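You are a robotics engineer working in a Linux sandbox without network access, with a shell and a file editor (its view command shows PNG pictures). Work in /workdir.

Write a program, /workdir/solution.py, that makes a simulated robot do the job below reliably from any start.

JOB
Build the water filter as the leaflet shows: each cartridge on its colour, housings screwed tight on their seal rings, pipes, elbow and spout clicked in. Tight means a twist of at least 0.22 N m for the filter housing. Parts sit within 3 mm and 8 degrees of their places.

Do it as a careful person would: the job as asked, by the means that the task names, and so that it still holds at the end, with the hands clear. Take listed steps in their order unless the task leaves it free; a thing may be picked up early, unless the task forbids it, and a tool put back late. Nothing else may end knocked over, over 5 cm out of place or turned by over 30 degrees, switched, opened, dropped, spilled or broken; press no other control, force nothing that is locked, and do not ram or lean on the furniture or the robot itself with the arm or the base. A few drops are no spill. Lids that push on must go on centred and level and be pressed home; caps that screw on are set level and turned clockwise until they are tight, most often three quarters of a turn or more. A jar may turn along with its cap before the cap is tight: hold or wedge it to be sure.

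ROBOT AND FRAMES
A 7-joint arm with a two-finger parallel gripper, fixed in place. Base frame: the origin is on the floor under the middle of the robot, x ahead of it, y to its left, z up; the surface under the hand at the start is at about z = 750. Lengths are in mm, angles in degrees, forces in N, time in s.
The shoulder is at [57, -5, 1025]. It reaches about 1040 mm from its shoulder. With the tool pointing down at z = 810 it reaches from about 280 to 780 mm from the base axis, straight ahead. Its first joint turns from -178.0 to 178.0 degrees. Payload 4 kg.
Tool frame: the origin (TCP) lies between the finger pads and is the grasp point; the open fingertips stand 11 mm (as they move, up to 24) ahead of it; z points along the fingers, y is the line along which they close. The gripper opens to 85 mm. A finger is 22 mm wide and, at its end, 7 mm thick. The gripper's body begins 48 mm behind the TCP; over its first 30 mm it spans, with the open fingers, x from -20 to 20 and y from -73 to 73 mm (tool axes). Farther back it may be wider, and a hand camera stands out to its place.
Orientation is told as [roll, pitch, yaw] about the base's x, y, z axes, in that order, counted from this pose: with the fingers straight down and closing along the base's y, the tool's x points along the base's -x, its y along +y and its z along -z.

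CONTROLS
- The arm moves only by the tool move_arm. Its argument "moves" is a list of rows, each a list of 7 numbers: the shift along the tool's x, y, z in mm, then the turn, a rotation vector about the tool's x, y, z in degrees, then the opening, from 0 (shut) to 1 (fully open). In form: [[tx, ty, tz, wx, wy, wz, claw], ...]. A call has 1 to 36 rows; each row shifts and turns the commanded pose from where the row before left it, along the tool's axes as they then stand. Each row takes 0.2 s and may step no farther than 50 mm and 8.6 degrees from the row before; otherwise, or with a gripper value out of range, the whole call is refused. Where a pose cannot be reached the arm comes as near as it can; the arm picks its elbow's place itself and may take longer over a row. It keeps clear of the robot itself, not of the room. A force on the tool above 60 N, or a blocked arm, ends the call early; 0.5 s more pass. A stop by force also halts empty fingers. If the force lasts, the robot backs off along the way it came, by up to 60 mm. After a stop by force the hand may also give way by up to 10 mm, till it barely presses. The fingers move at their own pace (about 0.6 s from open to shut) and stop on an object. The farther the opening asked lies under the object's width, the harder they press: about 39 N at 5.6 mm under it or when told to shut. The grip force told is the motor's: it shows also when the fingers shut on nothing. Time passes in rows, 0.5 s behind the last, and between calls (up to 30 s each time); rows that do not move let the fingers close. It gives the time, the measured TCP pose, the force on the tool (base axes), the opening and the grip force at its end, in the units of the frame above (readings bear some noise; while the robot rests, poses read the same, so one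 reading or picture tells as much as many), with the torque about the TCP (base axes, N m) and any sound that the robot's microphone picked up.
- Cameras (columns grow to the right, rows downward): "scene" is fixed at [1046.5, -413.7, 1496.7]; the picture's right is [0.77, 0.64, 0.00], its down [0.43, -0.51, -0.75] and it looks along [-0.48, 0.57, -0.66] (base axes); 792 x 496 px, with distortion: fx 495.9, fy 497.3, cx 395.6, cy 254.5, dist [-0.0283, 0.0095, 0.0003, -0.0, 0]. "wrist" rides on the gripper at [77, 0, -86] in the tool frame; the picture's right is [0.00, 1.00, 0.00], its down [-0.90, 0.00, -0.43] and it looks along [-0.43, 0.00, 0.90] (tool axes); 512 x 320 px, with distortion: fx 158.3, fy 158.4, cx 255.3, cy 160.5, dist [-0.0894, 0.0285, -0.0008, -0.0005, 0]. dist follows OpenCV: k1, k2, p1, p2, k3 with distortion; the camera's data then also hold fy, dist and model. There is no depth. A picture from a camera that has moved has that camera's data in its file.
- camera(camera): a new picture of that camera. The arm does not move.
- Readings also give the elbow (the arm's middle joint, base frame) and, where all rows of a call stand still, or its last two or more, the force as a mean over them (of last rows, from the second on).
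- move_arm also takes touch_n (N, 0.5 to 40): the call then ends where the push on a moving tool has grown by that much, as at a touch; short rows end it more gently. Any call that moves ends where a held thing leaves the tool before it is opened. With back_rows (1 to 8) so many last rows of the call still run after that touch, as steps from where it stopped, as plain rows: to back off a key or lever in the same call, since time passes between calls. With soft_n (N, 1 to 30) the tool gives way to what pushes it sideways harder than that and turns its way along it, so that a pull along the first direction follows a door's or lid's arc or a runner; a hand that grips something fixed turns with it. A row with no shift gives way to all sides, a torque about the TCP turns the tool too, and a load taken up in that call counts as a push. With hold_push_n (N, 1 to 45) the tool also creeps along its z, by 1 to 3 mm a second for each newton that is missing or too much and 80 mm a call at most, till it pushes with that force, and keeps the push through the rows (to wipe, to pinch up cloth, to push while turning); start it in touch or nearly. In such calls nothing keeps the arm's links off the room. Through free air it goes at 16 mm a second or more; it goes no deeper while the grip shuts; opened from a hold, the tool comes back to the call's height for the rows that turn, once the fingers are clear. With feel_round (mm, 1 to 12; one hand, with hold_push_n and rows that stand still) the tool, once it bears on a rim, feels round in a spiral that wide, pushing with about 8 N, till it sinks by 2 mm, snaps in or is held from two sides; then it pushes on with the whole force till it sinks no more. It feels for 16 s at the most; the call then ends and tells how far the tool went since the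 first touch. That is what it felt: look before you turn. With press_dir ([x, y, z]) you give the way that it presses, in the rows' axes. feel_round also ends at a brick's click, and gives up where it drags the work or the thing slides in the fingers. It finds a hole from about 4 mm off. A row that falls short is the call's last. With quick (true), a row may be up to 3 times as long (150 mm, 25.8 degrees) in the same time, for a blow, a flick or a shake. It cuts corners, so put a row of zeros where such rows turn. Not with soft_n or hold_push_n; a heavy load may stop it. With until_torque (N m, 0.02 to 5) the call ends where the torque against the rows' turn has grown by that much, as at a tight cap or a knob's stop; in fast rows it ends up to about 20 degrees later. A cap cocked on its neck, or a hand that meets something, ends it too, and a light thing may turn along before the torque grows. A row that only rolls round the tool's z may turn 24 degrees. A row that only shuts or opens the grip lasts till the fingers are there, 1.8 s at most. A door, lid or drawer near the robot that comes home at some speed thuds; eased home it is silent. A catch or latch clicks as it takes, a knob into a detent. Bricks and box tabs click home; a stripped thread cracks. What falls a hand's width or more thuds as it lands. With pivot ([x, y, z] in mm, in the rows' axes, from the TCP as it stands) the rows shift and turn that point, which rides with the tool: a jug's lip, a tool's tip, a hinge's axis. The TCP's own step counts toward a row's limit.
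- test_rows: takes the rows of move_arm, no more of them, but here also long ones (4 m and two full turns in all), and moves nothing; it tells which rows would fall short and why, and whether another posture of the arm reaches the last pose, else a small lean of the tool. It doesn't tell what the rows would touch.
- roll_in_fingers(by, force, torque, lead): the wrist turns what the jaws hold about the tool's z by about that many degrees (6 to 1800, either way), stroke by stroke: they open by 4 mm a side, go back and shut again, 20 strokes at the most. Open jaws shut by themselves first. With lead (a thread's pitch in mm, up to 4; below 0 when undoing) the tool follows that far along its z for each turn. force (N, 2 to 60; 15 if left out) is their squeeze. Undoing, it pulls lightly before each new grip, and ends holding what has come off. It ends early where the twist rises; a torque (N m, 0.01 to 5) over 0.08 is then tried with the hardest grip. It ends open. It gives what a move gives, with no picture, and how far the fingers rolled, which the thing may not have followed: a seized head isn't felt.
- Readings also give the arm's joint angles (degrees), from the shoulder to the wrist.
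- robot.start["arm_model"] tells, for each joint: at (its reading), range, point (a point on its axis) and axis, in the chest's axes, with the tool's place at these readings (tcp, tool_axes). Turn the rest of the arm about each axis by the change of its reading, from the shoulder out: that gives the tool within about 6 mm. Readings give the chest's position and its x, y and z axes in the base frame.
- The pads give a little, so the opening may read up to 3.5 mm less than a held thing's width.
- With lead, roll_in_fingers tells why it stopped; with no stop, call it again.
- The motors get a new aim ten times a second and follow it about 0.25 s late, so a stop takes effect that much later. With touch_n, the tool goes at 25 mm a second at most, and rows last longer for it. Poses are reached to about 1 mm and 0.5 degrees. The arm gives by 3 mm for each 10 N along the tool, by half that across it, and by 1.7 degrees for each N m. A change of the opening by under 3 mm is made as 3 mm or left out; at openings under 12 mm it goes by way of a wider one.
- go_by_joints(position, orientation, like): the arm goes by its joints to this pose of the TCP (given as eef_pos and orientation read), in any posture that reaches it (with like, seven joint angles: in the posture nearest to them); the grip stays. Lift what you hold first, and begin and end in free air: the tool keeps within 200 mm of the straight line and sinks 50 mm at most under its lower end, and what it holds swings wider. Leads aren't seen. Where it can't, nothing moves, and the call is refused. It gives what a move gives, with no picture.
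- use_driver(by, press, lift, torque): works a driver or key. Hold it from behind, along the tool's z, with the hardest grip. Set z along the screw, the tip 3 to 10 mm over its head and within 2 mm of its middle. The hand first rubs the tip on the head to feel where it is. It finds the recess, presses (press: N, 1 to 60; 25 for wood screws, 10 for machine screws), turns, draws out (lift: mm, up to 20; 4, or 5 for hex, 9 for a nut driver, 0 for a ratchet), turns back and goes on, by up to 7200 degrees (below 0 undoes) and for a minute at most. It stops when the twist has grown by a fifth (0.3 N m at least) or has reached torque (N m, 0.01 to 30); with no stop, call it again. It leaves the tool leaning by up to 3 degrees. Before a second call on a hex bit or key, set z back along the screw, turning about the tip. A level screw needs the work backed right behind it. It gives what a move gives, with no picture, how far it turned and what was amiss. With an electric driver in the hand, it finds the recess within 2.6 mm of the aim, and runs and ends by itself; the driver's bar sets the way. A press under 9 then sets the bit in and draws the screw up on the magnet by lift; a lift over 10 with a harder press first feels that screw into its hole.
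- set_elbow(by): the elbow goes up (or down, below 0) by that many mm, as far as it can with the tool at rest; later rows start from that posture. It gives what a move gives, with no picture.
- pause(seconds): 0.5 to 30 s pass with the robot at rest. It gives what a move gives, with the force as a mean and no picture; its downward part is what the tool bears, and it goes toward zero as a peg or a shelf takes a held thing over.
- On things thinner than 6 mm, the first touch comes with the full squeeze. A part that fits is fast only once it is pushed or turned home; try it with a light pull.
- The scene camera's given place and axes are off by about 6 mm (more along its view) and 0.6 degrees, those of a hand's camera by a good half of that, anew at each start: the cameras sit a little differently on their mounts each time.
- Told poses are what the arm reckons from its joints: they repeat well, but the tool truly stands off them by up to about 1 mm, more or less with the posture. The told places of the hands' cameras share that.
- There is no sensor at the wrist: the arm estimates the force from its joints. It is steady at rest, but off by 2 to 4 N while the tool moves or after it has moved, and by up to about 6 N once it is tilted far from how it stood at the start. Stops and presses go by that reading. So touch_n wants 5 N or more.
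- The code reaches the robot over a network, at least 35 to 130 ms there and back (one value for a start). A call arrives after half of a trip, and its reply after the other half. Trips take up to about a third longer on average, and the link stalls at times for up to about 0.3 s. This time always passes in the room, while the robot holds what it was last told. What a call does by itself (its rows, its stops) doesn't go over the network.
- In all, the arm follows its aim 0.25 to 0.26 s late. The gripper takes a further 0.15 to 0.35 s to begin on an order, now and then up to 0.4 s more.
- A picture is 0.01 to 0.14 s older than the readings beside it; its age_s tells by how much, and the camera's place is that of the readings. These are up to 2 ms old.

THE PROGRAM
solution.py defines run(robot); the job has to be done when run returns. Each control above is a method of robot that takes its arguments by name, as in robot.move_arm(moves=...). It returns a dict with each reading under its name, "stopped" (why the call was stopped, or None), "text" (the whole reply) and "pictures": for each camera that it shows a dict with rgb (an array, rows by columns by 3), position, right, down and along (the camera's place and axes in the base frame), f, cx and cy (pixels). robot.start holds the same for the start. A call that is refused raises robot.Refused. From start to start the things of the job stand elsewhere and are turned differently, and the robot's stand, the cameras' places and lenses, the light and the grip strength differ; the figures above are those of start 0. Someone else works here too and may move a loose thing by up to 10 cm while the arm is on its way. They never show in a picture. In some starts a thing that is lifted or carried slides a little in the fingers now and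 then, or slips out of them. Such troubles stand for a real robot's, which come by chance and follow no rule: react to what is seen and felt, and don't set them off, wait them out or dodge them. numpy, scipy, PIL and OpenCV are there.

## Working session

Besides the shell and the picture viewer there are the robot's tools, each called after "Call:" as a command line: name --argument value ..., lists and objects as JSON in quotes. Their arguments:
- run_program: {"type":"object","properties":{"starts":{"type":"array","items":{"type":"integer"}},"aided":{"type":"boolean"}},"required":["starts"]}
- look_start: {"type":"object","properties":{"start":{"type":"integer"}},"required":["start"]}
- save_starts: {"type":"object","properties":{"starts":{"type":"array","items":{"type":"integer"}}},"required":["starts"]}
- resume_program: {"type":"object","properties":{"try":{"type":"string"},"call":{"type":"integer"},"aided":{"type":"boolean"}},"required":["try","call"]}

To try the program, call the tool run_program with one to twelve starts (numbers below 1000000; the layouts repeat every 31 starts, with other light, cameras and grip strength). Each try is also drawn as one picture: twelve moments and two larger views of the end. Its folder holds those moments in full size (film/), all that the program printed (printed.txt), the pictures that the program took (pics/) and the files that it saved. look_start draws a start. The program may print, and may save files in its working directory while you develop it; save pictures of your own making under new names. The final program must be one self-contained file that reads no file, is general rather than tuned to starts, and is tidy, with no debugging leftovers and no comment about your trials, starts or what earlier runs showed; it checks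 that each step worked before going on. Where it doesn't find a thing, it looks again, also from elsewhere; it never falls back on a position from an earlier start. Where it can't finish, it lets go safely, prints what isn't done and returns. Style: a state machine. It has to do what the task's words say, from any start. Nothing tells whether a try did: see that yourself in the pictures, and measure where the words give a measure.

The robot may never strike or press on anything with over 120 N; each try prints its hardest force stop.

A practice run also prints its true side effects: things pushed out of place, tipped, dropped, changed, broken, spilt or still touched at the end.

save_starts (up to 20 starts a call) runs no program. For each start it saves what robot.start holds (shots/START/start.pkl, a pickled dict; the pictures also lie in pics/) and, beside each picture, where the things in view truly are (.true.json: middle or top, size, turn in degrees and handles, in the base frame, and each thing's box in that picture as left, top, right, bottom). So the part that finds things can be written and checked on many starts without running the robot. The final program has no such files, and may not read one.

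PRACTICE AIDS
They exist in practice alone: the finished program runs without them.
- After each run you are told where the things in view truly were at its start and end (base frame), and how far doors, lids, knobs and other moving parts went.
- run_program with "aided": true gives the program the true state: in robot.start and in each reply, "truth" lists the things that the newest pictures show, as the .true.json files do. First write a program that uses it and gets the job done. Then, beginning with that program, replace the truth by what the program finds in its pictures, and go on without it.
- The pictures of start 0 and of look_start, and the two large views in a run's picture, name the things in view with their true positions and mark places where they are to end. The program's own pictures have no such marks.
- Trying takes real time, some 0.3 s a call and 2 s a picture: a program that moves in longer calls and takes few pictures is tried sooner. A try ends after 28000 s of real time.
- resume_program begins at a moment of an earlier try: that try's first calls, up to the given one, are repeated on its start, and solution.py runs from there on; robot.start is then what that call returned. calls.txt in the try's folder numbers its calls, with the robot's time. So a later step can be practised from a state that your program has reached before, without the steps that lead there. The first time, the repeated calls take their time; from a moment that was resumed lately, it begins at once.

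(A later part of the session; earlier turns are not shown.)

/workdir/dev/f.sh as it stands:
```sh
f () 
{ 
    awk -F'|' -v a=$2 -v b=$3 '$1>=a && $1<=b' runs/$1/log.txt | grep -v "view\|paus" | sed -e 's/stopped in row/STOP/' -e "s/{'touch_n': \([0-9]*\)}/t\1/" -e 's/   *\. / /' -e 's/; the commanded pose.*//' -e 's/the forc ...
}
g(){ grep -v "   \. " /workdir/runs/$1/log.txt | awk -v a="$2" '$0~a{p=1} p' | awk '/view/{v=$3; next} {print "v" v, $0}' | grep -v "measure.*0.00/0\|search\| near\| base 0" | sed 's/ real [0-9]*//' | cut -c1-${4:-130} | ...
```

Call:
run_program --starts '[21763,21790,21765,6269,6284,9374,9389,12470,12477,12485,18666,18679]'

```text
start 21763: the program ran to its end; ended at 649 s after 342 calls; force stops 0; side effects: none; picture: runs/030_start21763/film.png
truly, at the start (base frame, mm): filter base middle [658.0, 359.0, 781.0], turned 133.0 degrees; seal ring middle [423.0, 366.0, 766.0], turned -47.0 degrees; sediment cartridge middle [443.0, 665.0, 805.0], turned 174.0 degrees; seal ring middle [488.0, 297.0, 766.0], turned -47.0 degrees; carbon cartridge middle [360.0, 470.0, 805.0], turned 25.0 degrees; seal ring middle [553.0, 228.0, 766.0], turned -47.0 degrees; mineral cartridge middle [239.0, 522.0, 805.0], turned 74.0 degrees; filter housing middle [902.0, 332.0, 813.0], turned -168.0 degrees; filter housing middle [781.0, 154.0, 818.0], turned -27.0 degrees; filter housing middle [667.0, 122.0, 818.0], turned 179.0 degrees; link pipe middle [502.0, 521.0, 773.0], turned -40.0 degrees; link pipe middle [330.0, 663.0, 771.0], turned 3.0 degrees; inlet elbow middle [350.0, 400.0, 763.0], turned 125.0 degrees; filter spout middle [855.0, 238.0, 763.0], turned 5.0 degrees; filter kit tray middle [552.0, 357.0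, 770.0], turned -47.0 degrees
truly, at the end (base frame, mm): filter base middle [658.0, 359.0, 781.0], turned 133.0 degrees; seal ring middle [423.0, 366.0, 766.0], turned -47.0 degrees; sediment cartridge middle [443.0, 665.0, 805.0], turned 174.0 degrees; seal ring middle [488.0, 297.0, 766.0], turned -47.0 degrees; carbon cartridge middle [360.0, 470.0, 805.0], turned 25.0 degrees; seal ring middle [553.0, 228.0, 766.0], turned -47.0 degrees; mineral cartridge middle [238.0, 522.0, 805.0], turned 74.0 degrees; filter housing middle [902.0, 332.0, 813.0], turned -168.0 degrees; filter housing middle [201.0, 690.0, 813.0], turned 41.0 degrees; filter housing middle [667.0, 122.0, 818.0], turned 179.0 degrees; link pipe middle [502.0, 521.0, 773.0], turned -40.0 degrees; link pipe middle [330.0, 663.0, 771.0], turned 3.0 degrees; inlet elbow middle [350.0, 400.0, 763.0], turned 125.0 degrees; filter spout middle [615.0, 500.0, 866.0], turned 130.0 degrees; filter kit tray middle [552.0, 357.0, 770.0], turned -47.0 degrees; filter leaflet middle [772.0, 608.0, 883.0], turned -38.0 degrees
done 1 t=648 real=727 0:PLAN: the spout cannot be taken | 0:PLAN: the spout cannot be taken | 0:PICK: a move ended early: stopped in row 4: the force on the tool changed by as much as wa

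start 21790: the program ran to its end; ended at 471 s after 253 calls; force stops 0; side effects: none; picture: runs/030_start21790/film.png
truly, at the start (base frame, mm): filter base middle [568.0, 370.0, 781.0], turned -45.0 degrees; seal ring middle [396.0, 332.0, 766.0], turned -45.0 degrees; sediment cartridge middle [334.0, 380.0, 805.0], turned 146.0 degrees; seal ring middle [463.0, 265.0, 766.0], turned -45.0 degrees; carbon cartridge middle [342.0, 548.0, 805.0], turned 104.0 degrees; seal ring middle [530.0, 198.0, 766.0], turned -45.0 degrees; mineral cartridge middle [206.0, 486.0, 805.0], turned 124.0 degrees; filter housing middle [731.0, 204.0, 818.0], turned -48.0 degrees; filter housing middle [745.0, 76.0, 818.0], turned 163.0 degrees; filter housing middle [586.0, 97.0, 818.0], turned 98.0 degrees; link pipe middle [473.0, 618.0, 771.0], turned -128.0 degrees; link pipe middle [381.0, 696.0, 771.0], turned -118.0 degrees; inlet elbow middle [303.0, 615.0, 768.0], turned 138.0 degrees; filter spout middle [890.0, 209.0, 758.0], turned 125.0 degrees
truly, at the end (base frame, mm): filter base middle [568.0, 370.0, 781.0], turned -45.0 degrees; seal ring middle [396.0, 332.0, 766.0], turned -45.0 degrees; sediment cartridge middle [334.0, 380.0, 805.0], turned 146.0 degrees; seal ring middle [463.0, 265.0, 766.0], turned -45.0 degrees; carbon cartridge middle [341.0, 548.0, 805.0], turned 104.0 degrees; seal ring middle [530.0, 198.0, 766.0], turned -45.0 degrees; mineral cartridge middle [206.0, 486.0, 805.0], turned 124.0 degrees; filter housing middle [79.0, 592.0, 813.0], turned 27.0 degrees; filter housing middle [745.0, 76.0, 818.0], turned 163.0 degrees; filter housing middle [586.0, 97.0, 818.0], turned 98.0 degrees; link pipe middle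 [473.0, 618.0, 771.0], turned -128.0 degrees; link pipe middle [381.0, 696.0, 771.0], turned -118.0 degrees; inlet elbow middle [303.0, 615.0, 768.0], turned 137.0 degrees; filter spout middle [616.0, 231.0, 865.0], turned -45.0 degrees; filter kit tray middle [525.0, 327.0, 770.0], turned -45.0 degrees
done 1 t=471 real=576

start 21765: the program ran to its end; ended at 360 s after 224 calls; force stops 0; side effects: none; picture: runs/030_start21765/film.png
truly, at the start (base frame, mm): filter base middle [643.0, 210.0, 781.0], turned -44.0 degrees; seal ring middle [472.0, 170.0, 766.0], turned -44.0 degrees; sediment cartridge middle [434.0, 416.0, 805.0], turned -81.0 degrees; seal ring middle [540.0, 104.0, 766.0], turned -44.0 degrees; carbon cartridge middle [432.0, 303.0, 805.0], turned -31.0 degrees; seal ring middle [608.0, 38.0, 766.0], turned -44.0 degrees; mineral cartridge middle [341.0, 324.0, 805.0], turned 66.0 degrees; filter housing middle [810.0, 84.0, 818.0], turned -102.0 degrees; filter housing middle [834.0, -45.0, 818.0], turned -44.0 degrees; filter housing middle [755.0, -75.0, 818.0], turned 115.0 degrees; link pipe middle [588.0, 534.0, 768.0], turned -174.0 degrees; link pipe middle [443.0, 559.0, 764.0], turned 133.0 degrees; inlet elbow middle [396.0, 164.0, 765.0], turned 119.0 degrees; filter spout middle [856.0, 13.0, 763.0], turned -13.0 degrees; filter kit tray middle [601.0, 167.0, 770.0], turned -44.0 degrees
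truly, at the end (base frame, mm): filter base middle [643.0, 210.0, 781.0], turned -44.0 degrees; seal ring middle [472.0, 170.0, 766.0], turned -44.0 degrees; sediment cartridge middle [434.0, 416.0, 805.0], turned -81.0 degrees; seal ring middle [540.0, 104.0, 766.0], turned -44.0 degrees; carbon cartridge middle [432.0, 303.0, 805.0], turned -31.0 degrees; seal ring middle [608.0, 38.0, 766.0], turned -44.0 degrees; mineral cartridge middle [341.0, 324.0, 805.0], turned 66.0 degrees; filter housing middle [810.0, 84.0, 818.0], turned -102.0 degrees; filter housing middle [220.0, 495.0, 813.0], turned 37.0 degrees; filter housing middle [755.0, -75.0, 818.0], turned 115.0 degrees; link pipe middle [588.0, 534.0, 768.0], turned -174.0 degrees; link pipe middle [443.0, 559.0, 764.0], turned 133.0 degrees; inlet elbow middle [396.0, 164.0, 765.0], turned 119.0 degrees; filter spout middle [692.0, 72.0, 865.0], turned -44.0 degrees; filter kit tray middle [601.0, 167.0, 770.0], turned -44.0 degrees; filter leaflet middle [865.0, 315.0, 883.0], turned -46.0 degrees
done 1 t=359 real=441 0:PLAN: the spout cannot be taken | 0:PLAN: the spout cannot be taken

start 6269: the program ran to its end; ended at 636 s after 441 calls; force stops 0; side effects: none; picture: runs/030_start6269/film.png
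truly, at the start (base frame, mm): filter base middle [568.0, 370.0, 781.0], turned -45.0 degrees; seal ring middle [396.0, 332.0, 766.0], turned -45.0 degrees; sediment cartridge middle [348.0, 453.0, 805.0], turned -81.0 degrees; seal ring middle [463.0, 265.0, 766.0], turned -45.0 degrees; carbon cartridge middle [288.0, 525.0, 805.0], turned -126.0 degrees; seal ring middle [530.0, 198.0, 766.0], turned -45.0 degrees; mineral cartridge middle [200.0, 466.0, 805.0], turned 147.0 degrees; filter housing middle [788.0, 233.0, 818.0], turned -157.0 degrees; filter housing middle [717.0, 150.0, 818.0], turned 154.0 degrees; filter housing middle [599.0, 131.0, 818.0], turned -68.0 degrees; link pipe middle [477.0, 570.0, 773.0], turned 131.0 degrees; link pipe middle [388.0, 234.0, 771.0], turned -9.0 degrees; inlet elbow middle [260.0, 561.0, 767.0], turned -68.0 degrees; filter spout middle [682.0, 31.0, 767.0], turned -135.0 degrees; filter kit tray middle [525.0, 327.0, 770.0], turned -45.0 degrees
truly, at the end (base frame, mm): filter base middle [568.0, 370.0, 781.0], turned -45.0 degrees; seal ring middle [396.0, 332.0, 766.0], turned -45.0 degrees; sediment cartridge middle [523.0, 445.0, 841.0], turned -48.0 degrees; seal ring middle [463.0, 265.0, 766.0], turned -45.0 degrees; carbon cartridge middle [583.0, 385.0, 841.0], turned -152.0 degrees; seal ring middle [530.0, 198.0, 766.0], turned -45.0 degrees; mineral cartridge middle [644.0, 325.0, 841.0], turned 109.0 degrees; filter housing middle [788.0, 233.0, 818.0], turned -157.0 degrees; filter housing middle [717.0, 150.0, 818.0], turned 154.0 degrees; filter housing middle [599.0, 131.0, 818.0], turned -68.0 degrees; link pipe middle [79.0, 591.0, 758.0], turned 178.0 degrees; link pipe middle [388.0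, 234.0, 771.0], turned -9.0 degrees; inlet elbow middle [261.0, 561.0, 767.0], turned -68.0 degrees; filter spout middle [682.0, 31.0, 767.0], turned -135.0 degrees; filter kit tray middle [525.0, 327.0, 770.0], turned -45.0 degrees; filter leaflet middle [667.0, 604.0, 883.0], turned -45.0 degrees
done 3 t=635 real=667 0:CARRY: the sediment cartridge slipped out of the fingers | 1:CARRY: the carbon cartridge slipped out of the fingers | 2:CARRY: the mineral cartridge slipped out of the fingers

start 6284: the program ran to its end; ended at 398 s after 296 calls; force stops 0; side effects: none; picture: runs/030_start6284/film.png
truly, at the start (base frame, mm): filter base middle [639.0, 370.0, 781.0], turned -45.0 degrees; seal ring middle [467.0, 332.0, 766.0], turned -45.0 degrees; sediment cartridge middle [438.0, 581.0, 805.0], turned -86.0 degrees; seal ring middle [534.0, 265.0, 766.0], turned -45.0 degrees; carbon cartridge middle [407.0, 512.0, 805.0], turned -176.0 degrees; seal ring middle [601.0, 198.0, 766.0], turned -45.0 degrees; mineral cartridge middle [267.0, 480.0, 805.0], turned 169.0 degrees; filter housing middle [839.0, 202.0, 818.0], turned -163.0 degrees; filter housing middle [700.0, 51.0, 818.0], turned -9.0 degrees; filter housing middle [747.0, 151.0, 818.0], turned -118.0 degrees; link pipe middle [547.0, 551.0, 773.0], turned 70.0 degrees; link pipe middle [456.0, 463.0, 773.0], turned 89.0 degrees; inlet elbow middle [296.0, 376.0, 758.0], turned -57.0 degrees; filter spout middle [924.0, 241.0, 767.0], turned -141.0 degrees
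truly, at the end (base frame, mm): filter base middle [639.0, 370.0, 781.0], turned -45.0 degrees; seal ring middle [467.0, 332.0, 766.0], turned -45.0 degrees; sediment cartridge middle [594.0, 446.0, 841.0], turned -89.0 degrees; seal ring middle [534.0, 265.0, 766.0], turned -45.0 degrees; carbon cartridge middle [655.0, 385.0, 841.0], turned 150.0 degrees; seal ring middle [601.0, 198.0, 766.0], turned -45.0 degrees; mineral cartridge middle [714.0, 326.0, 841.0], turned 158.0 degrees; filter housing middle [839.0, 202.0, 818.0], turned -163.0 degrees; filter housing middle [700.0, 51.0, 818.0], turned -9.0 degrees; filter housing middle [747.0, 151.0, 818.0], turned -118.0 degrees; link pipe middle [547.0, 551.0, 773.0], turned 70.0 degrees; link pipe middle [456.0, 463.0, 773.0], turned 89.0 degrees; inlet elbow middle [296.0, 376.0, 758.0], turned -57.0 degrees; filter spout middle [924.0, 240.0, 764.0], turned -144.0 degrees; filter kit tray middle [596.0, 327.0, 770.0], turned -45.0 degrees; filter leaflet middle [769.0, 572.0, 883.0], turned -47.0 degrees
done 3 t=397 real=432 0:CARRY: the sediment cartridge slipped out of the fingers | 1:CARRY: the carbon cartridge slipped out of the fingers | 2:CARRY: the mineral cartridge slipped out of the fingers

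start 9374: the program ran to its end; ended at 578 s after 401 calls; force stops 0; side effects: none; picture: runs/030_start9374/film.png
truly, at the start (base frame, mm): filter base middle [540.0, 324.0, 781.0], turned -45.0 degrees; seal ring middle [369.0, 286.0, 766.0], turned -45.0 degrees; sediment cartridge middle [326.0, 390.0, 805.0], turned 161.0 degrees; seal ring middle [436.0, 219.0, 766.0], turned -45.0 degrees; carbon cartridge middle [303.0, 502.0, 805.0], turned -174.0 degrees; seal ring middle [503.0, 152.0, 766.0], turned -45.0 degrees; mineral cartridge middle [169.0, 417.0, 805.0], turned -158.0 degrees; filter housing middle [704.0, 193.0, 818.0], turned 28.0 degrees; filter housing middle [716.0, 32.0, 818.0], turned 20.0 degrees; filter housing middle [536.0, 68.0, 818.0], turned 119.0 degrees; link pipe middle [368.0, 537.0, 774.0], turned 138.0 degrees; link pipe middle [374.0, 631.0, 771.0], turned 69.0 degrees; inlet elbow middle [236.0, 334.0, 765.0], turned 125.0 degrees; filter spout middle [847.0, 142.0, 764.0], turned -45.0 degrees; filter kit tray middle [498.0, 282.0, 770.0], turned -45.0 degrees
truly, at the end (base frame, mm): filter base middle [540.0, 324.0, 781.0], turned -45.0 degrees; seal ring middle [368.0, 286.0, 766.0], turned -45.0 degrees; sediment cartridge middle [326.0, 390.0, 805.0], turned 161.0 degrees; seal ring middle [436.0, 219.0, 766.0], turned -45.0 degrees; carbon cartridge middle [303.0, 502.0, 805.0], turned -174.0 degrees; seal ring middle [503.0, 152.0, 766.0], turned -45.0 degrees; mineral cartridge middle [169.0, 417.0, 805.0], turned -158.0 degrees; filter housing middle [600.0, 233.0, 825.0], turned 80.0 degrees; filter housing middle [495.0, 400.0, 859.0], turned 70.0 degrees; filter housing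 middle [555.0, 340.0, 859.0], turned 123.0 degrees; link pipe middle [368.0, 537.0, 774.0], turned 138.0 degrees; link pipe middle [374.0, 631.0, 771.0], turned 69.0 degrees; inlet elbow middle [236.0, 334.0, 765.0], turned 125.0 degrees; filter spout middle [847.0, 142.0, 764.0], turned -45.0 degrees; filter kit tray middle [498.0, 282.0, 770.0], turned -45.0 degrees; filter leaflet middle [717.0, 471.0, 883.0], turned -46.0 degrees
done 2 t=578 real=625 0:CARRY: the housing slipped out of the fingers | 0:CARRY: the housing slipped out of the fingers | 1:CARRY: the housing slipped out of the fingers

start 9389: the program ran to its end; ended at 1128 s after 737 calls; force stops 0; side effects: none; picture: runs/030_start9389/film.png
truly, at the start (base frame, mm): filter base middle [493.0, 362.0, 781.0], turned -45.0 degrees; seal ring middle [321.0, 325.0, 766.0], turned -45.0 degrees; sediment cartridge middle [285.0, 558.0, 805.0], turned 143.0 degrees; seal ring middle [388.0, 258.0, 766.0], turned -45.0 degrees; carbon cartridge middle [329.0, 469.0, 805.0], turned -127.0 degrees; seal ring middle [456.0, 191.0, 766.0], turned -45.0 degrees; mineral cartridge middle [249.0, 479.0, 805.0], turned 91.0 degrees; filter housing middle [644.0, 220.0, 818.0], turned 17.0 degrees; filter housing middle [582.0, 68.0, 818.0], turned 115.0 degrees; filter housing middle [526.0, 140.0, 818.0], turned -128.0 degrees; link pipe middle [401.0, 534.0, 773.0], turned 59.0 degrees; link pipe middle [252.0, 614.0, 773.0], turned -120.0 degrees; inlet elbow middle [169.0, 406.0, 763.0], turned 123.0 degrees; filter spout middle [711.0, 183.0, 763.0], turned -89.0 degrees; filter kit tray middle [451.0, 320.0, 770.0], turned -45.0 degrees
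truly, at the end (base frame, mm): filter base middle [493.0, 362.0, 781.0], turned -45.0 degrees; seal ring middle [321.0, 325.0, 766.0], turned -45.0 degrees; sediment cartridge middle [285.0, 558.0, 805.0], turned 143.0 degrees; seal ring middle [388.0, 258.0, 766.0], turned -45.0 degrees; carbon cartridge middle [329.0, 469.0, 805.0], turned -127.0 degrees; seal ring middle [455.0, 191.0, 766.0], turned -45.0 degrees; mineral cartridge middle [249.0, 479.0, 805.0], turned 91.0 degrees; filter housing middle [644.0, 220.0, 818.0], turned 17.0 degrees; filter housing middle [582.0, 68.0, 818.0], turned 115.0 degrees; filter housing middle [449.0, 438.0, 857.0], turned 132.0 degrees; link pipe middle [401.0, 534.0, 773.0], turned 59.0 degrees; link pipe middle [252.0, 614.0, 773.0], turned -120.0 degrees; inlet elbow middle [169.0, 406.0, 763.0], turned 123.0 degrees; filter spout middle [711.0, 183.0, 763.0], turned -89.0 degrees; filter kit tray middle [451.0, 320.0, 770.0], turned -45.0 degrees; filter leaflet middle [708.0, 488.0, 883.0], turned -38.0 degrees
done 0 t=1128 real=1229 0:CARRY: the housing slipped out of the fingers | 0:SCREW: the housing has been tried too often | 0:Not done: housing, housing

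start 12470: the program ran to its end; ended at 715 s after 507 calls; force stops 0; side effects: none; picture: runs/030_start12470/film.png
truly, at the start (base frame, mm): filter base middle [639.0, 299.0, 781.0], turned -45.0 degrees; seal ring middle [467.0, 262.0, 766.0], turned -45.0 degrees; sediment cartridge middle [402.0, 310.0, 805.0], turned -78.0 degrees; seal ring middle [534.0, 194.0, 766.0], turned -45.0 degrees; carbon cartridge middle [408.0, 408.0, 805.0], turned 20.0 degrees; seal ring middle [601.0, 127.0, 766.0], turned -45.0 degrees; mineral cartridge middle [298.0, 424.0, 805.0], turned -3.0 degrees; filter housing middle [821.0, 134.0, 818.0], turned 43.0 degrees; filter housing middle [771.0, 1.0, 818.0], turned -74.0 degrees; filter housing middle [699.0, 41.0, 818.0], turned -45.0 degrees; link pipe middle [485.0, 518.0, 775.0], turned 160.0 degrees; link pipe middle [279.0, 330.0, 771.0], turned -145.0 degrees; inlet elbow middle [350.0, 489.0, 763.0], turned 130.0 degrees; filter spout middle [620.0, 51.0, 766.0], turned -135.0 degrees
truly, at the end (base frame, mm): filter base middle [638.0, 299.0, 781.0], turned -45.0 degrees; seal ring middle [467.0, 262.0, 766.0], turned -45.0 degrees; sediment cartridge middle [402.0, 310.0, 805.0], turned -78.0 degrees; seal ring middle [534.0, 194.0, 766.0], turned -45.0 degrees; carbon cartridge middle [408.0, 408.0, 805.0], turned 20.0 degrees; seal ring middle [601.0, 127.0, 766.0], turned -45.0 degrees; mineral cartridge middle [298.0, 424.0, 805.0], turned -3.0 degrees; filter housing middle [821.0, 134.0, 818.0], turned 43.0 degrees; filter housing middle [771.0, 1.0, 818.0], turned -74.0 degrees; filter housing middle [699.0, 41.0, 818.0], turned -45.0 degrees; link pipe middle [590.0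, 350.0, 807.0], turned 100.0 degrees; link pipe middle [579.0, 299.0, 812.0], turned 135.0 degrees; inlet elbow middle [350.0, 489.0, 763.0], turned 130.0 degrees; filter spout middle [620.0, 51.0, 766.0], turned -135.0 degrees
done 1 t=715 real=745 0:CARRY: the pipe slipped out of the fingers | 1:PICK: a move ended early: stopped in row 3: the force on the tool changed by as much as wa | 1:CARRY: the pipe slipped out of the fingers | 1:SURVEY: no pipe is found | 1:SURVEY: no pipe is found | 1:SURVEY: no pipe is found | 1:Not done: pipe, elbow, spout

start 12477: the program ran to its end; ended at 1202 s after 713 calls; force stops 0; side effects: none; picture: runs/030_start12477/film.png
truly, at the start (base frame, mm): filter base middle [532.0, 334.0, 781.0], turned -45.0 degrees; seal ring middle [361.0, 297.0, 766.0], turned -45.0 degrees; sediment cartridge middle [248.0, 346.0, 805.0], turned -69.0 degrees; seal ring middle [428.0, 230.0, 766.0], turned -45.0 degrees; carbon cartridge middle [330.0, 355.0, 805.0], turned 133.0 degrees; seal ring middle [495.0, 163.0, 766.0], turned -45.0 degrees; mineral cartridge middle [176.0, 469.0, 805.0], turned 124.0 degrees; filter housing middle [850.0, 307.0, 813.0], turned -44.0 degrees; filter housing middle [667.0, 1.0, 818.0], turned 78.0 degrees; filter housing middle [680.0, 138.0, 818.0], turned 43.0 degrees; link pipe middle [389.0, 544.0, 775.0], turned -126.0 degrees; link pipe middle [330.0, 438.0, 773.0], turned 1.0 degrees; inlet elbow middle [85.0, 422.0, 757.0], turned 101.0 degrees; filter spout middle [527.0, 90.0, 767.0], turned -135.0 degrees
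truly, at the end (base frame, mm): filter base middle [532.0, 334.0, 781.0], turned -45.0 degrees; seal ring middle [361.0, 297.0, 766.0], turned -45.0 degrees; sediment cartridge middle [248.0, 346.0, 805.0], turned -69.0 degrees; seal ring middle [428.0, 230.0, 766.0], turned -45.0 degrees; carbon cartridge middle [330.0, 355.0, 805.0], turned 133.0 degrees; seal ring middle [495.0, 163.0, 766.0], turned -45.0 degrees; mineral cartridge middle [43.0, 556.0, 800.0], turned 146.0 degrees; filter housing middle [850.0, 307.0, 813.0], turned -44.0 degrees; filter housing middle [667.0, 1.0, 818.0], turned 78.0 degrees; filter housing middle [285.0, 515.0, 818.0], turned 95.0 degrees; link pipe middle [473.0, 335.0, 812.0], turned 135.0 degrees; link pipe middle [533.0, 274.0, 811.0], turned 135.0 degrees; inlet elbow middle [402.0, 405.0, 811.0], turned -46.0 degrees; filter spout middle [580.0, 196.0, 865.0], turned -46.0 degrees; filter kit tray middle [490.0, 292.0, 770.0], turned -45.0 degrees; filter leaflet middle [652.0, 523.0, 883.0], turned -46.0 degrees
done 4 t=1202 real=1080 0:CARRY: the pipe slipped out of the fingers | 1:CARRY: the pipe slipped out of the fingers | 1:CARRY: the pipe slipped out of the fingers | 2:CARRY: the elbow slipped out of the fingers | 3:CARRY: the spout slipped out of the fingers | 3:SWIVEL: a move ended early: out of reach

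start 12485: the program ran to its end; ended at 953 s after 609 calls; force stops 0; side effects: filter inlet on the floor; picture: runs/030_start12485/film.png
truly, at the start (base frame, mm): filter base middle [532.0, 334.0, 781.0], turned -45.0 degrees; seal ring middle [361.0, 297.0, 766.0], turned -45.0 degrees; sediment cartridge middle [266.0, 365.0, 805.0], turned 140.0 degrees; seal ring middle [428.0, 230.0, 766.0], turned -45.0 degrees; carbon cartridge middle [214.0, 401.0, 805.0], turned 154.0 degrees; seal ring middle [495.0, 163.0, 766.0], turned -45.0 degrees; mineral cartridge middle [161.0, 452.0, 805.0], turned -119.0 degrees; filter housing middle [716.0, 200.0, 818.0], turned -45.0 degrees; filter housing middle [581.0, 123.0, 818.0], turned -117.0 degrees; filter housing middle [588.0, 16.0, 818.0], turned -128.0 degrees; link pipe middle [424.0, 500.0, 773.0], turned 171.0 degrees; link pipe middle [270.0, 454.0, 773.0], turned -151.0 degrees; inlet elbow middle [175.0, 530.0, 758.0], turned 148.0 degrees; filter spout middle [743.0, 119.0, 763.0], turned 18.0 degrees; filter kit tray middle [490.0, 292.0, 770.0], turned -45.0 degrees
truly, at the end (base frame, mm): filter base middle [532.0, 334.0, 781.0], turned -45.0 degrees; seal ring middle [361.0, 297.0, 766.0], turned -45.0 degrees; sediment cartridge middle [266.0, 365.0, 805.0], turned 140.0 degrees; seal ring middle [428.0, 230.0, 766.0], turned -45.0 degrees; carbon cartridge middle [214.0, 401.0, 805.0], turned 154.0 degrees; seal ring middle [495.0, 163.0, 766.0], turned -45.0 degrees; mineral cartridge middle [161.0, 452.0, 805.0], turned -119.0 degrees; filter housing middle [716.0, 200.0, 818.0], turned -45.0 degrees; filter housing middle [581.0, 123.0, 818.0], turned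 -117.0 degrees; filter housing middle [588.0, 16.0, 818.0], turned -128.0 degrees; link pipe middle [533.0, 275.0, 812.0], turned -45.0 degrees; link pipe middle [473.0, 335.0, 812.0], turned -45.0 degrees; filter spout middle [743.0, 119.0, 763.0], turned 18.0 degrees
done 2 t=953 real=891 0:CARRY: the pipe slipped out of the fingers | 1:PICK: a move ended early: stopped in row 3: the force on the tool changed by as much as wa | 1:CARRY: the pipe slipped out of the fingers | 2:CARRY: the elbow slipped out of the fingers | 2:SURVEY: no elbow is found | 2:SURVEY: no elbow is found | 2:SURVEY: no elbow is found | 2:Not done: elbow, spout

start 18666: the program ran to its end; ended at 594 s after 450 calls; force stops 0; side effects: none; picture: runs/030_start18666/film.png
truly, at the start (base frame, mm): filter base middle [603.0, 264.0, 781.0], turned -45.0 degrees; seal ring middle [431.0, 226.0, 766.0], turned -45.0 degrees; sediment cartridge middle [387.0, 348.0, 805.0], turned -169.0 degrees; seal ring middle [499.0, 159.0, 766.0], turned -45.0 degrees; carbon cartridge middle [371.0, 477.0, 805.0], turned 10.0 degrees; seal ring middle [566.0, 92.0, 766.0], turned -45.0 degrees; mineral cartridge middle [276.0, 400.0, 805.0], turned -54.0 degrees; filter housing middle [796.0, 148.0, 818.0], turned -160.0 degrees; filter housing middle [814.0, 16.0, 818.0], turned -24.0 degrees; filter housing middle [696.0, -60.0, 818.0], turned 33.0 degrees; link pipe middle [502.0, 516.0, 771.0], turned 12.0 degrees; link pipe middle [269.0, 267.0, 768.0], turned 130.0 degrees; inlet elbow middle [318.0, 298.0, 763.0], turned 167.0 degrees; filter spout middle [595.0, -13.0, 766.0], turned -52.0 degrees; filter kit tray middle [561.0, 221.0, 770.0], turned -45.0 degrees
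truly, at the end (base frame, mm): filter base middle [603.0, 264.0, 781.0], turned -45.0 degrees; seal ring middle [559.0, 340.0, 793.0], turned -62.0 degrees; sediment cartridge middle [387.0, 348.0, 805.0], turned -169.0 degrees; seal ring middle [679.0, 218.0, 793.0], turned -84.0 degrees; carbon cartridge middle [371.0, 477.0, 805.0], turned 10.0 degrees; seal ring middle [619.0, 279.0, 793.0], turned -47.0 degrees; mineral cartridge middle [276.0, 400.0, 805.0], turned -54.0 degrees; filter housing middle [796.0, 148.0, 818.0], turned -160.0 degrees; filter housing middle [814.0, 16.0, 818.0], turned -24.0 degrees; filter housing middle [696.0, -60.0, 818.0], turned 33.0 degrees; link pipe middle [502.0, 516.0, 771.0], turned 12.0 degrees; link pipe middle [269.0, 267.0, 768.0], turned 130.0 degrees; inlet elbow middle [318.0, 298.0, 763.0], turned 167.0 degrees; filter spout middle [595.0, -13.0, 766.0], turned -52.0 degrees; filter kit tray middle [561.0, 221.0, 770.0], turned -45.0 degrees; filter leaflet middle [808.0, 391.0, 883.0], turned -49.0 degrees
done 3 t=593 real=626 0:CARRY: the seal ring slipped out of the fingers | 1:CARRY: the seal ring slipped out of the fingers | 2:CARRY: the seal ring slipped out of the fingers | 2:CHECK: the seal ring is not in its seat

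start 18679: the program ran to its end; ended at 474 s after 350 calls; force stops 0; side effects: none; picture: runs/030_start18679/film.png
truly, at the start (base frame, mm): filter base middle [639.0, 228.0, 781.0], turned -45.0 degrees; seal ring middle [467.0, 191.0, 766.0], turned -45.0 degrees; sediment cartridge middle [384.0, 278.0, 805.0], turned -45.0 degrees; seal ring middle [534.0, 124.0, 766.0], turned -45.0 degrees; carbon cartridge middle [302.0, 336.0, 805.0], turned 170.0 degrees; seal ring middle [601.0, 57.0, 766.0], turned -45.0 degrees; mineral cartridge middle [415.0, 330.0, 805.0], turned 50.0 degrees; filter housing middle [822.0, 94.0, 818.0], turned -45.0 degrees; filter housing middle [780.0, 5.0, 818.0], turned 141.0 degrees; filter housing middle [728.0, -96.0, 818.0], turned 51.0 degrees; link pipe middle [505.0, 474.0, 773.0], turned -40.0 degrees; link pipe middle [368.0, 178.0, 771.0], turned 61.0 degrees; inlet elbow middle [332.0, 454.0, 763.0], turned 167.0 degrees; filter spout middle [904.0, -10.0, 762.0], turned -91.0 degrees
truly, at the end (base frame, mm): filter base middle [639.0, 228.0, 781.0], turned -45.0 degrees; seal ring middle [714.0, 183.0, 793.0], turned -28.0 degrees; sediment cartridge middle [384.0, 278.0, 805.0], turned -45.0 degrees; seal ring middle [654.0, 245.0, 793.0], turned -71.0 degrees; carbon cartridge middle [302.0, 336.0, 805.0], turned 170.0 degrees; seal ring middle [593.0, 304.0, 793.0], turned -73.0 degrees; mineral cartridge middle [415.0, 330.0, 805.0], turned 50.0 degrees; filter housing middle [822.0, 94.0, 818.0], turned -45.0 degrees; filter housing middle [780.0, 5.0, 818.0], turned 141.0 degrees; filter housing middle [728.0, -96.0, 818.0], turned 51.0 degrees; link pipe middle [505.0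, 474.0, 773.0], turned -40.0 degrees; link pipe middle [368.0, 178.0, 771.0], turned 61.0 degrees; inlet elbow middle [332.0, 454.0, 763.0], turned 167.0 degrees; filter spout middle [905.0, -10.0, 762.0], turned -91.0 degrees; filter kit tray middle [596.0, 186.0, 770.0], turned -45.0 degrees; filter leaflet middle [833.0, 389.0, 883.0], turned -55.0 degrees
done 3 t=473 real=529 0:CARRY: the seal ring slipped out of the fingers | 1:CARRY: the seal ring slipped out of the fingers | 2:CARRY: the seal ring slipped out of the fingers
```

```bash
cd /workdir; . dev/f.sh; g 030_start21790 "NEXT_STEP" 14 150; echo; g 030_start9389 "DROP" 36 120 | grep -v "LOCATE\|PLAN 1\|NEXT_S"
```

```text
v 49|68 NEXT_STEP 0 spout
v 49|68 LOCATE 0 spout
v18 56|98  measure spout 0.89/293 moved [-0.4 0.3 -2.3] at [888.1 210.7 757.9] up [-1.0, -0.03, -0.05]
v18 56|98 PLAN 0 spout
v18 56|98  shove ['[929.1 232.0 763.2]', '[914.6 206.9 763.2]']
v18 56|98 SHOVE 0 spout
v18 64|122 LOCATE 0 spout
v20 72|131  measure spout 0.89/297 moved [-12.4 -14.0 0.5] at [875.7 196.7 758.4] up [-1.0, -0.06, -0.05]
v20 72|131 PLAN 0 spout
v20 72|131  shove ['[892.8 267.1 765.7]', '[867.7 252.6 765.7]']
v20 72|131 SHOVE 0 spout
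v20 80|155 LOCATE 0 spout
v22 88|164  measure spout 0.80/304 moved [-3.0 -9.2 -0.6] at [872.6 187.5 757.9] up [-1.0, 0.01, -0.05]
v22 88|164 PLAN 0 spout

v 67|112 DROP 1.0
v 72|121 PRINT CARRY: the housing slipped out of the fingers
v 72|121 RECOVER 0 housing
v 73|122 SURVEY 0 housing
v30 104|153  measure housing 0.08/241 moved [-9.3 -3.7 -0.6] at [516.4 134.1 837.7] up [0.0, 0.26, 0.97]
v32 110|162  atseat 0.91/212 [0.2 -0.0 -2.2 0.6 -4.2 0.0]
v32 110|162 CHECK 0 housing
v34 115|166  atseat 0.94/223 [0.3 0.2 -1.7 0.5 -3.9 0.0]
v34 115|166 SCREW 0 housing
v34 136|198  tight False
v34 154|227  tight False
v34 172|254  tight False
v34 190|282  tight False
v34 208|310  tight False
v34 226|338  tight False
v34 244|366  tight False
v34 262|394  tight False
v36 270|408  atseat 0.91/211 [0.2 0.1 -2.1 0.7 0.3 -0.0]
v36 270|408 SCREW 0 housing
v36 291|440  tight False
v36 309|467  tight False
v36 327|494  tight False
v36 345|522  tight False
v36 363|549  tight False
v36 381|577  tight False
v36 399|605  tight False
v36 417|632  tight False
v38 425|647  atseat 0.96/203 [0.1 -0.0 -2.0 0.2 0.2 -0.0]
v38 425|647 SCREW 0 housing
v38 446|679  tight False
v38 464|706  tight False
v38 482|734  tight False
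v38 500|762  tight False
v38 518|790  tight False
v38 536|818  tight False
```

```bash
cd /workdir && ls && wc -l src/*.py && ls runs | tail -15
```

```text
__pycache__
dev
pics
runs
shots
solution.py
src
src_ctx10
src_ctx11
src_ctx5
src_ctx6
src_ctx7
src_ctx8
src_ctx9
start0
    92 src/a_head.py
   138 src/b_shape.py
    48 src/c_parts.py
   253 src/d_view.py
   101 src/d_w_search.py
    67 src/e_hand.py
   248 src/f_arm.py
   143 src/g_kinds.py
   242 src/h_scene.py
   296 src/i_plan.py
   103 src/j_move.py
   631 src/k_machine.py
  2362 total
029_start15683
029_start15705
029_start15739
030_start12470
030_start12477
030_start12485
030_start18666
030_start18679
030_start21763
030_start21765
030_start21790
030_start6269
030_start6284
030_start9374
030_start9389
```

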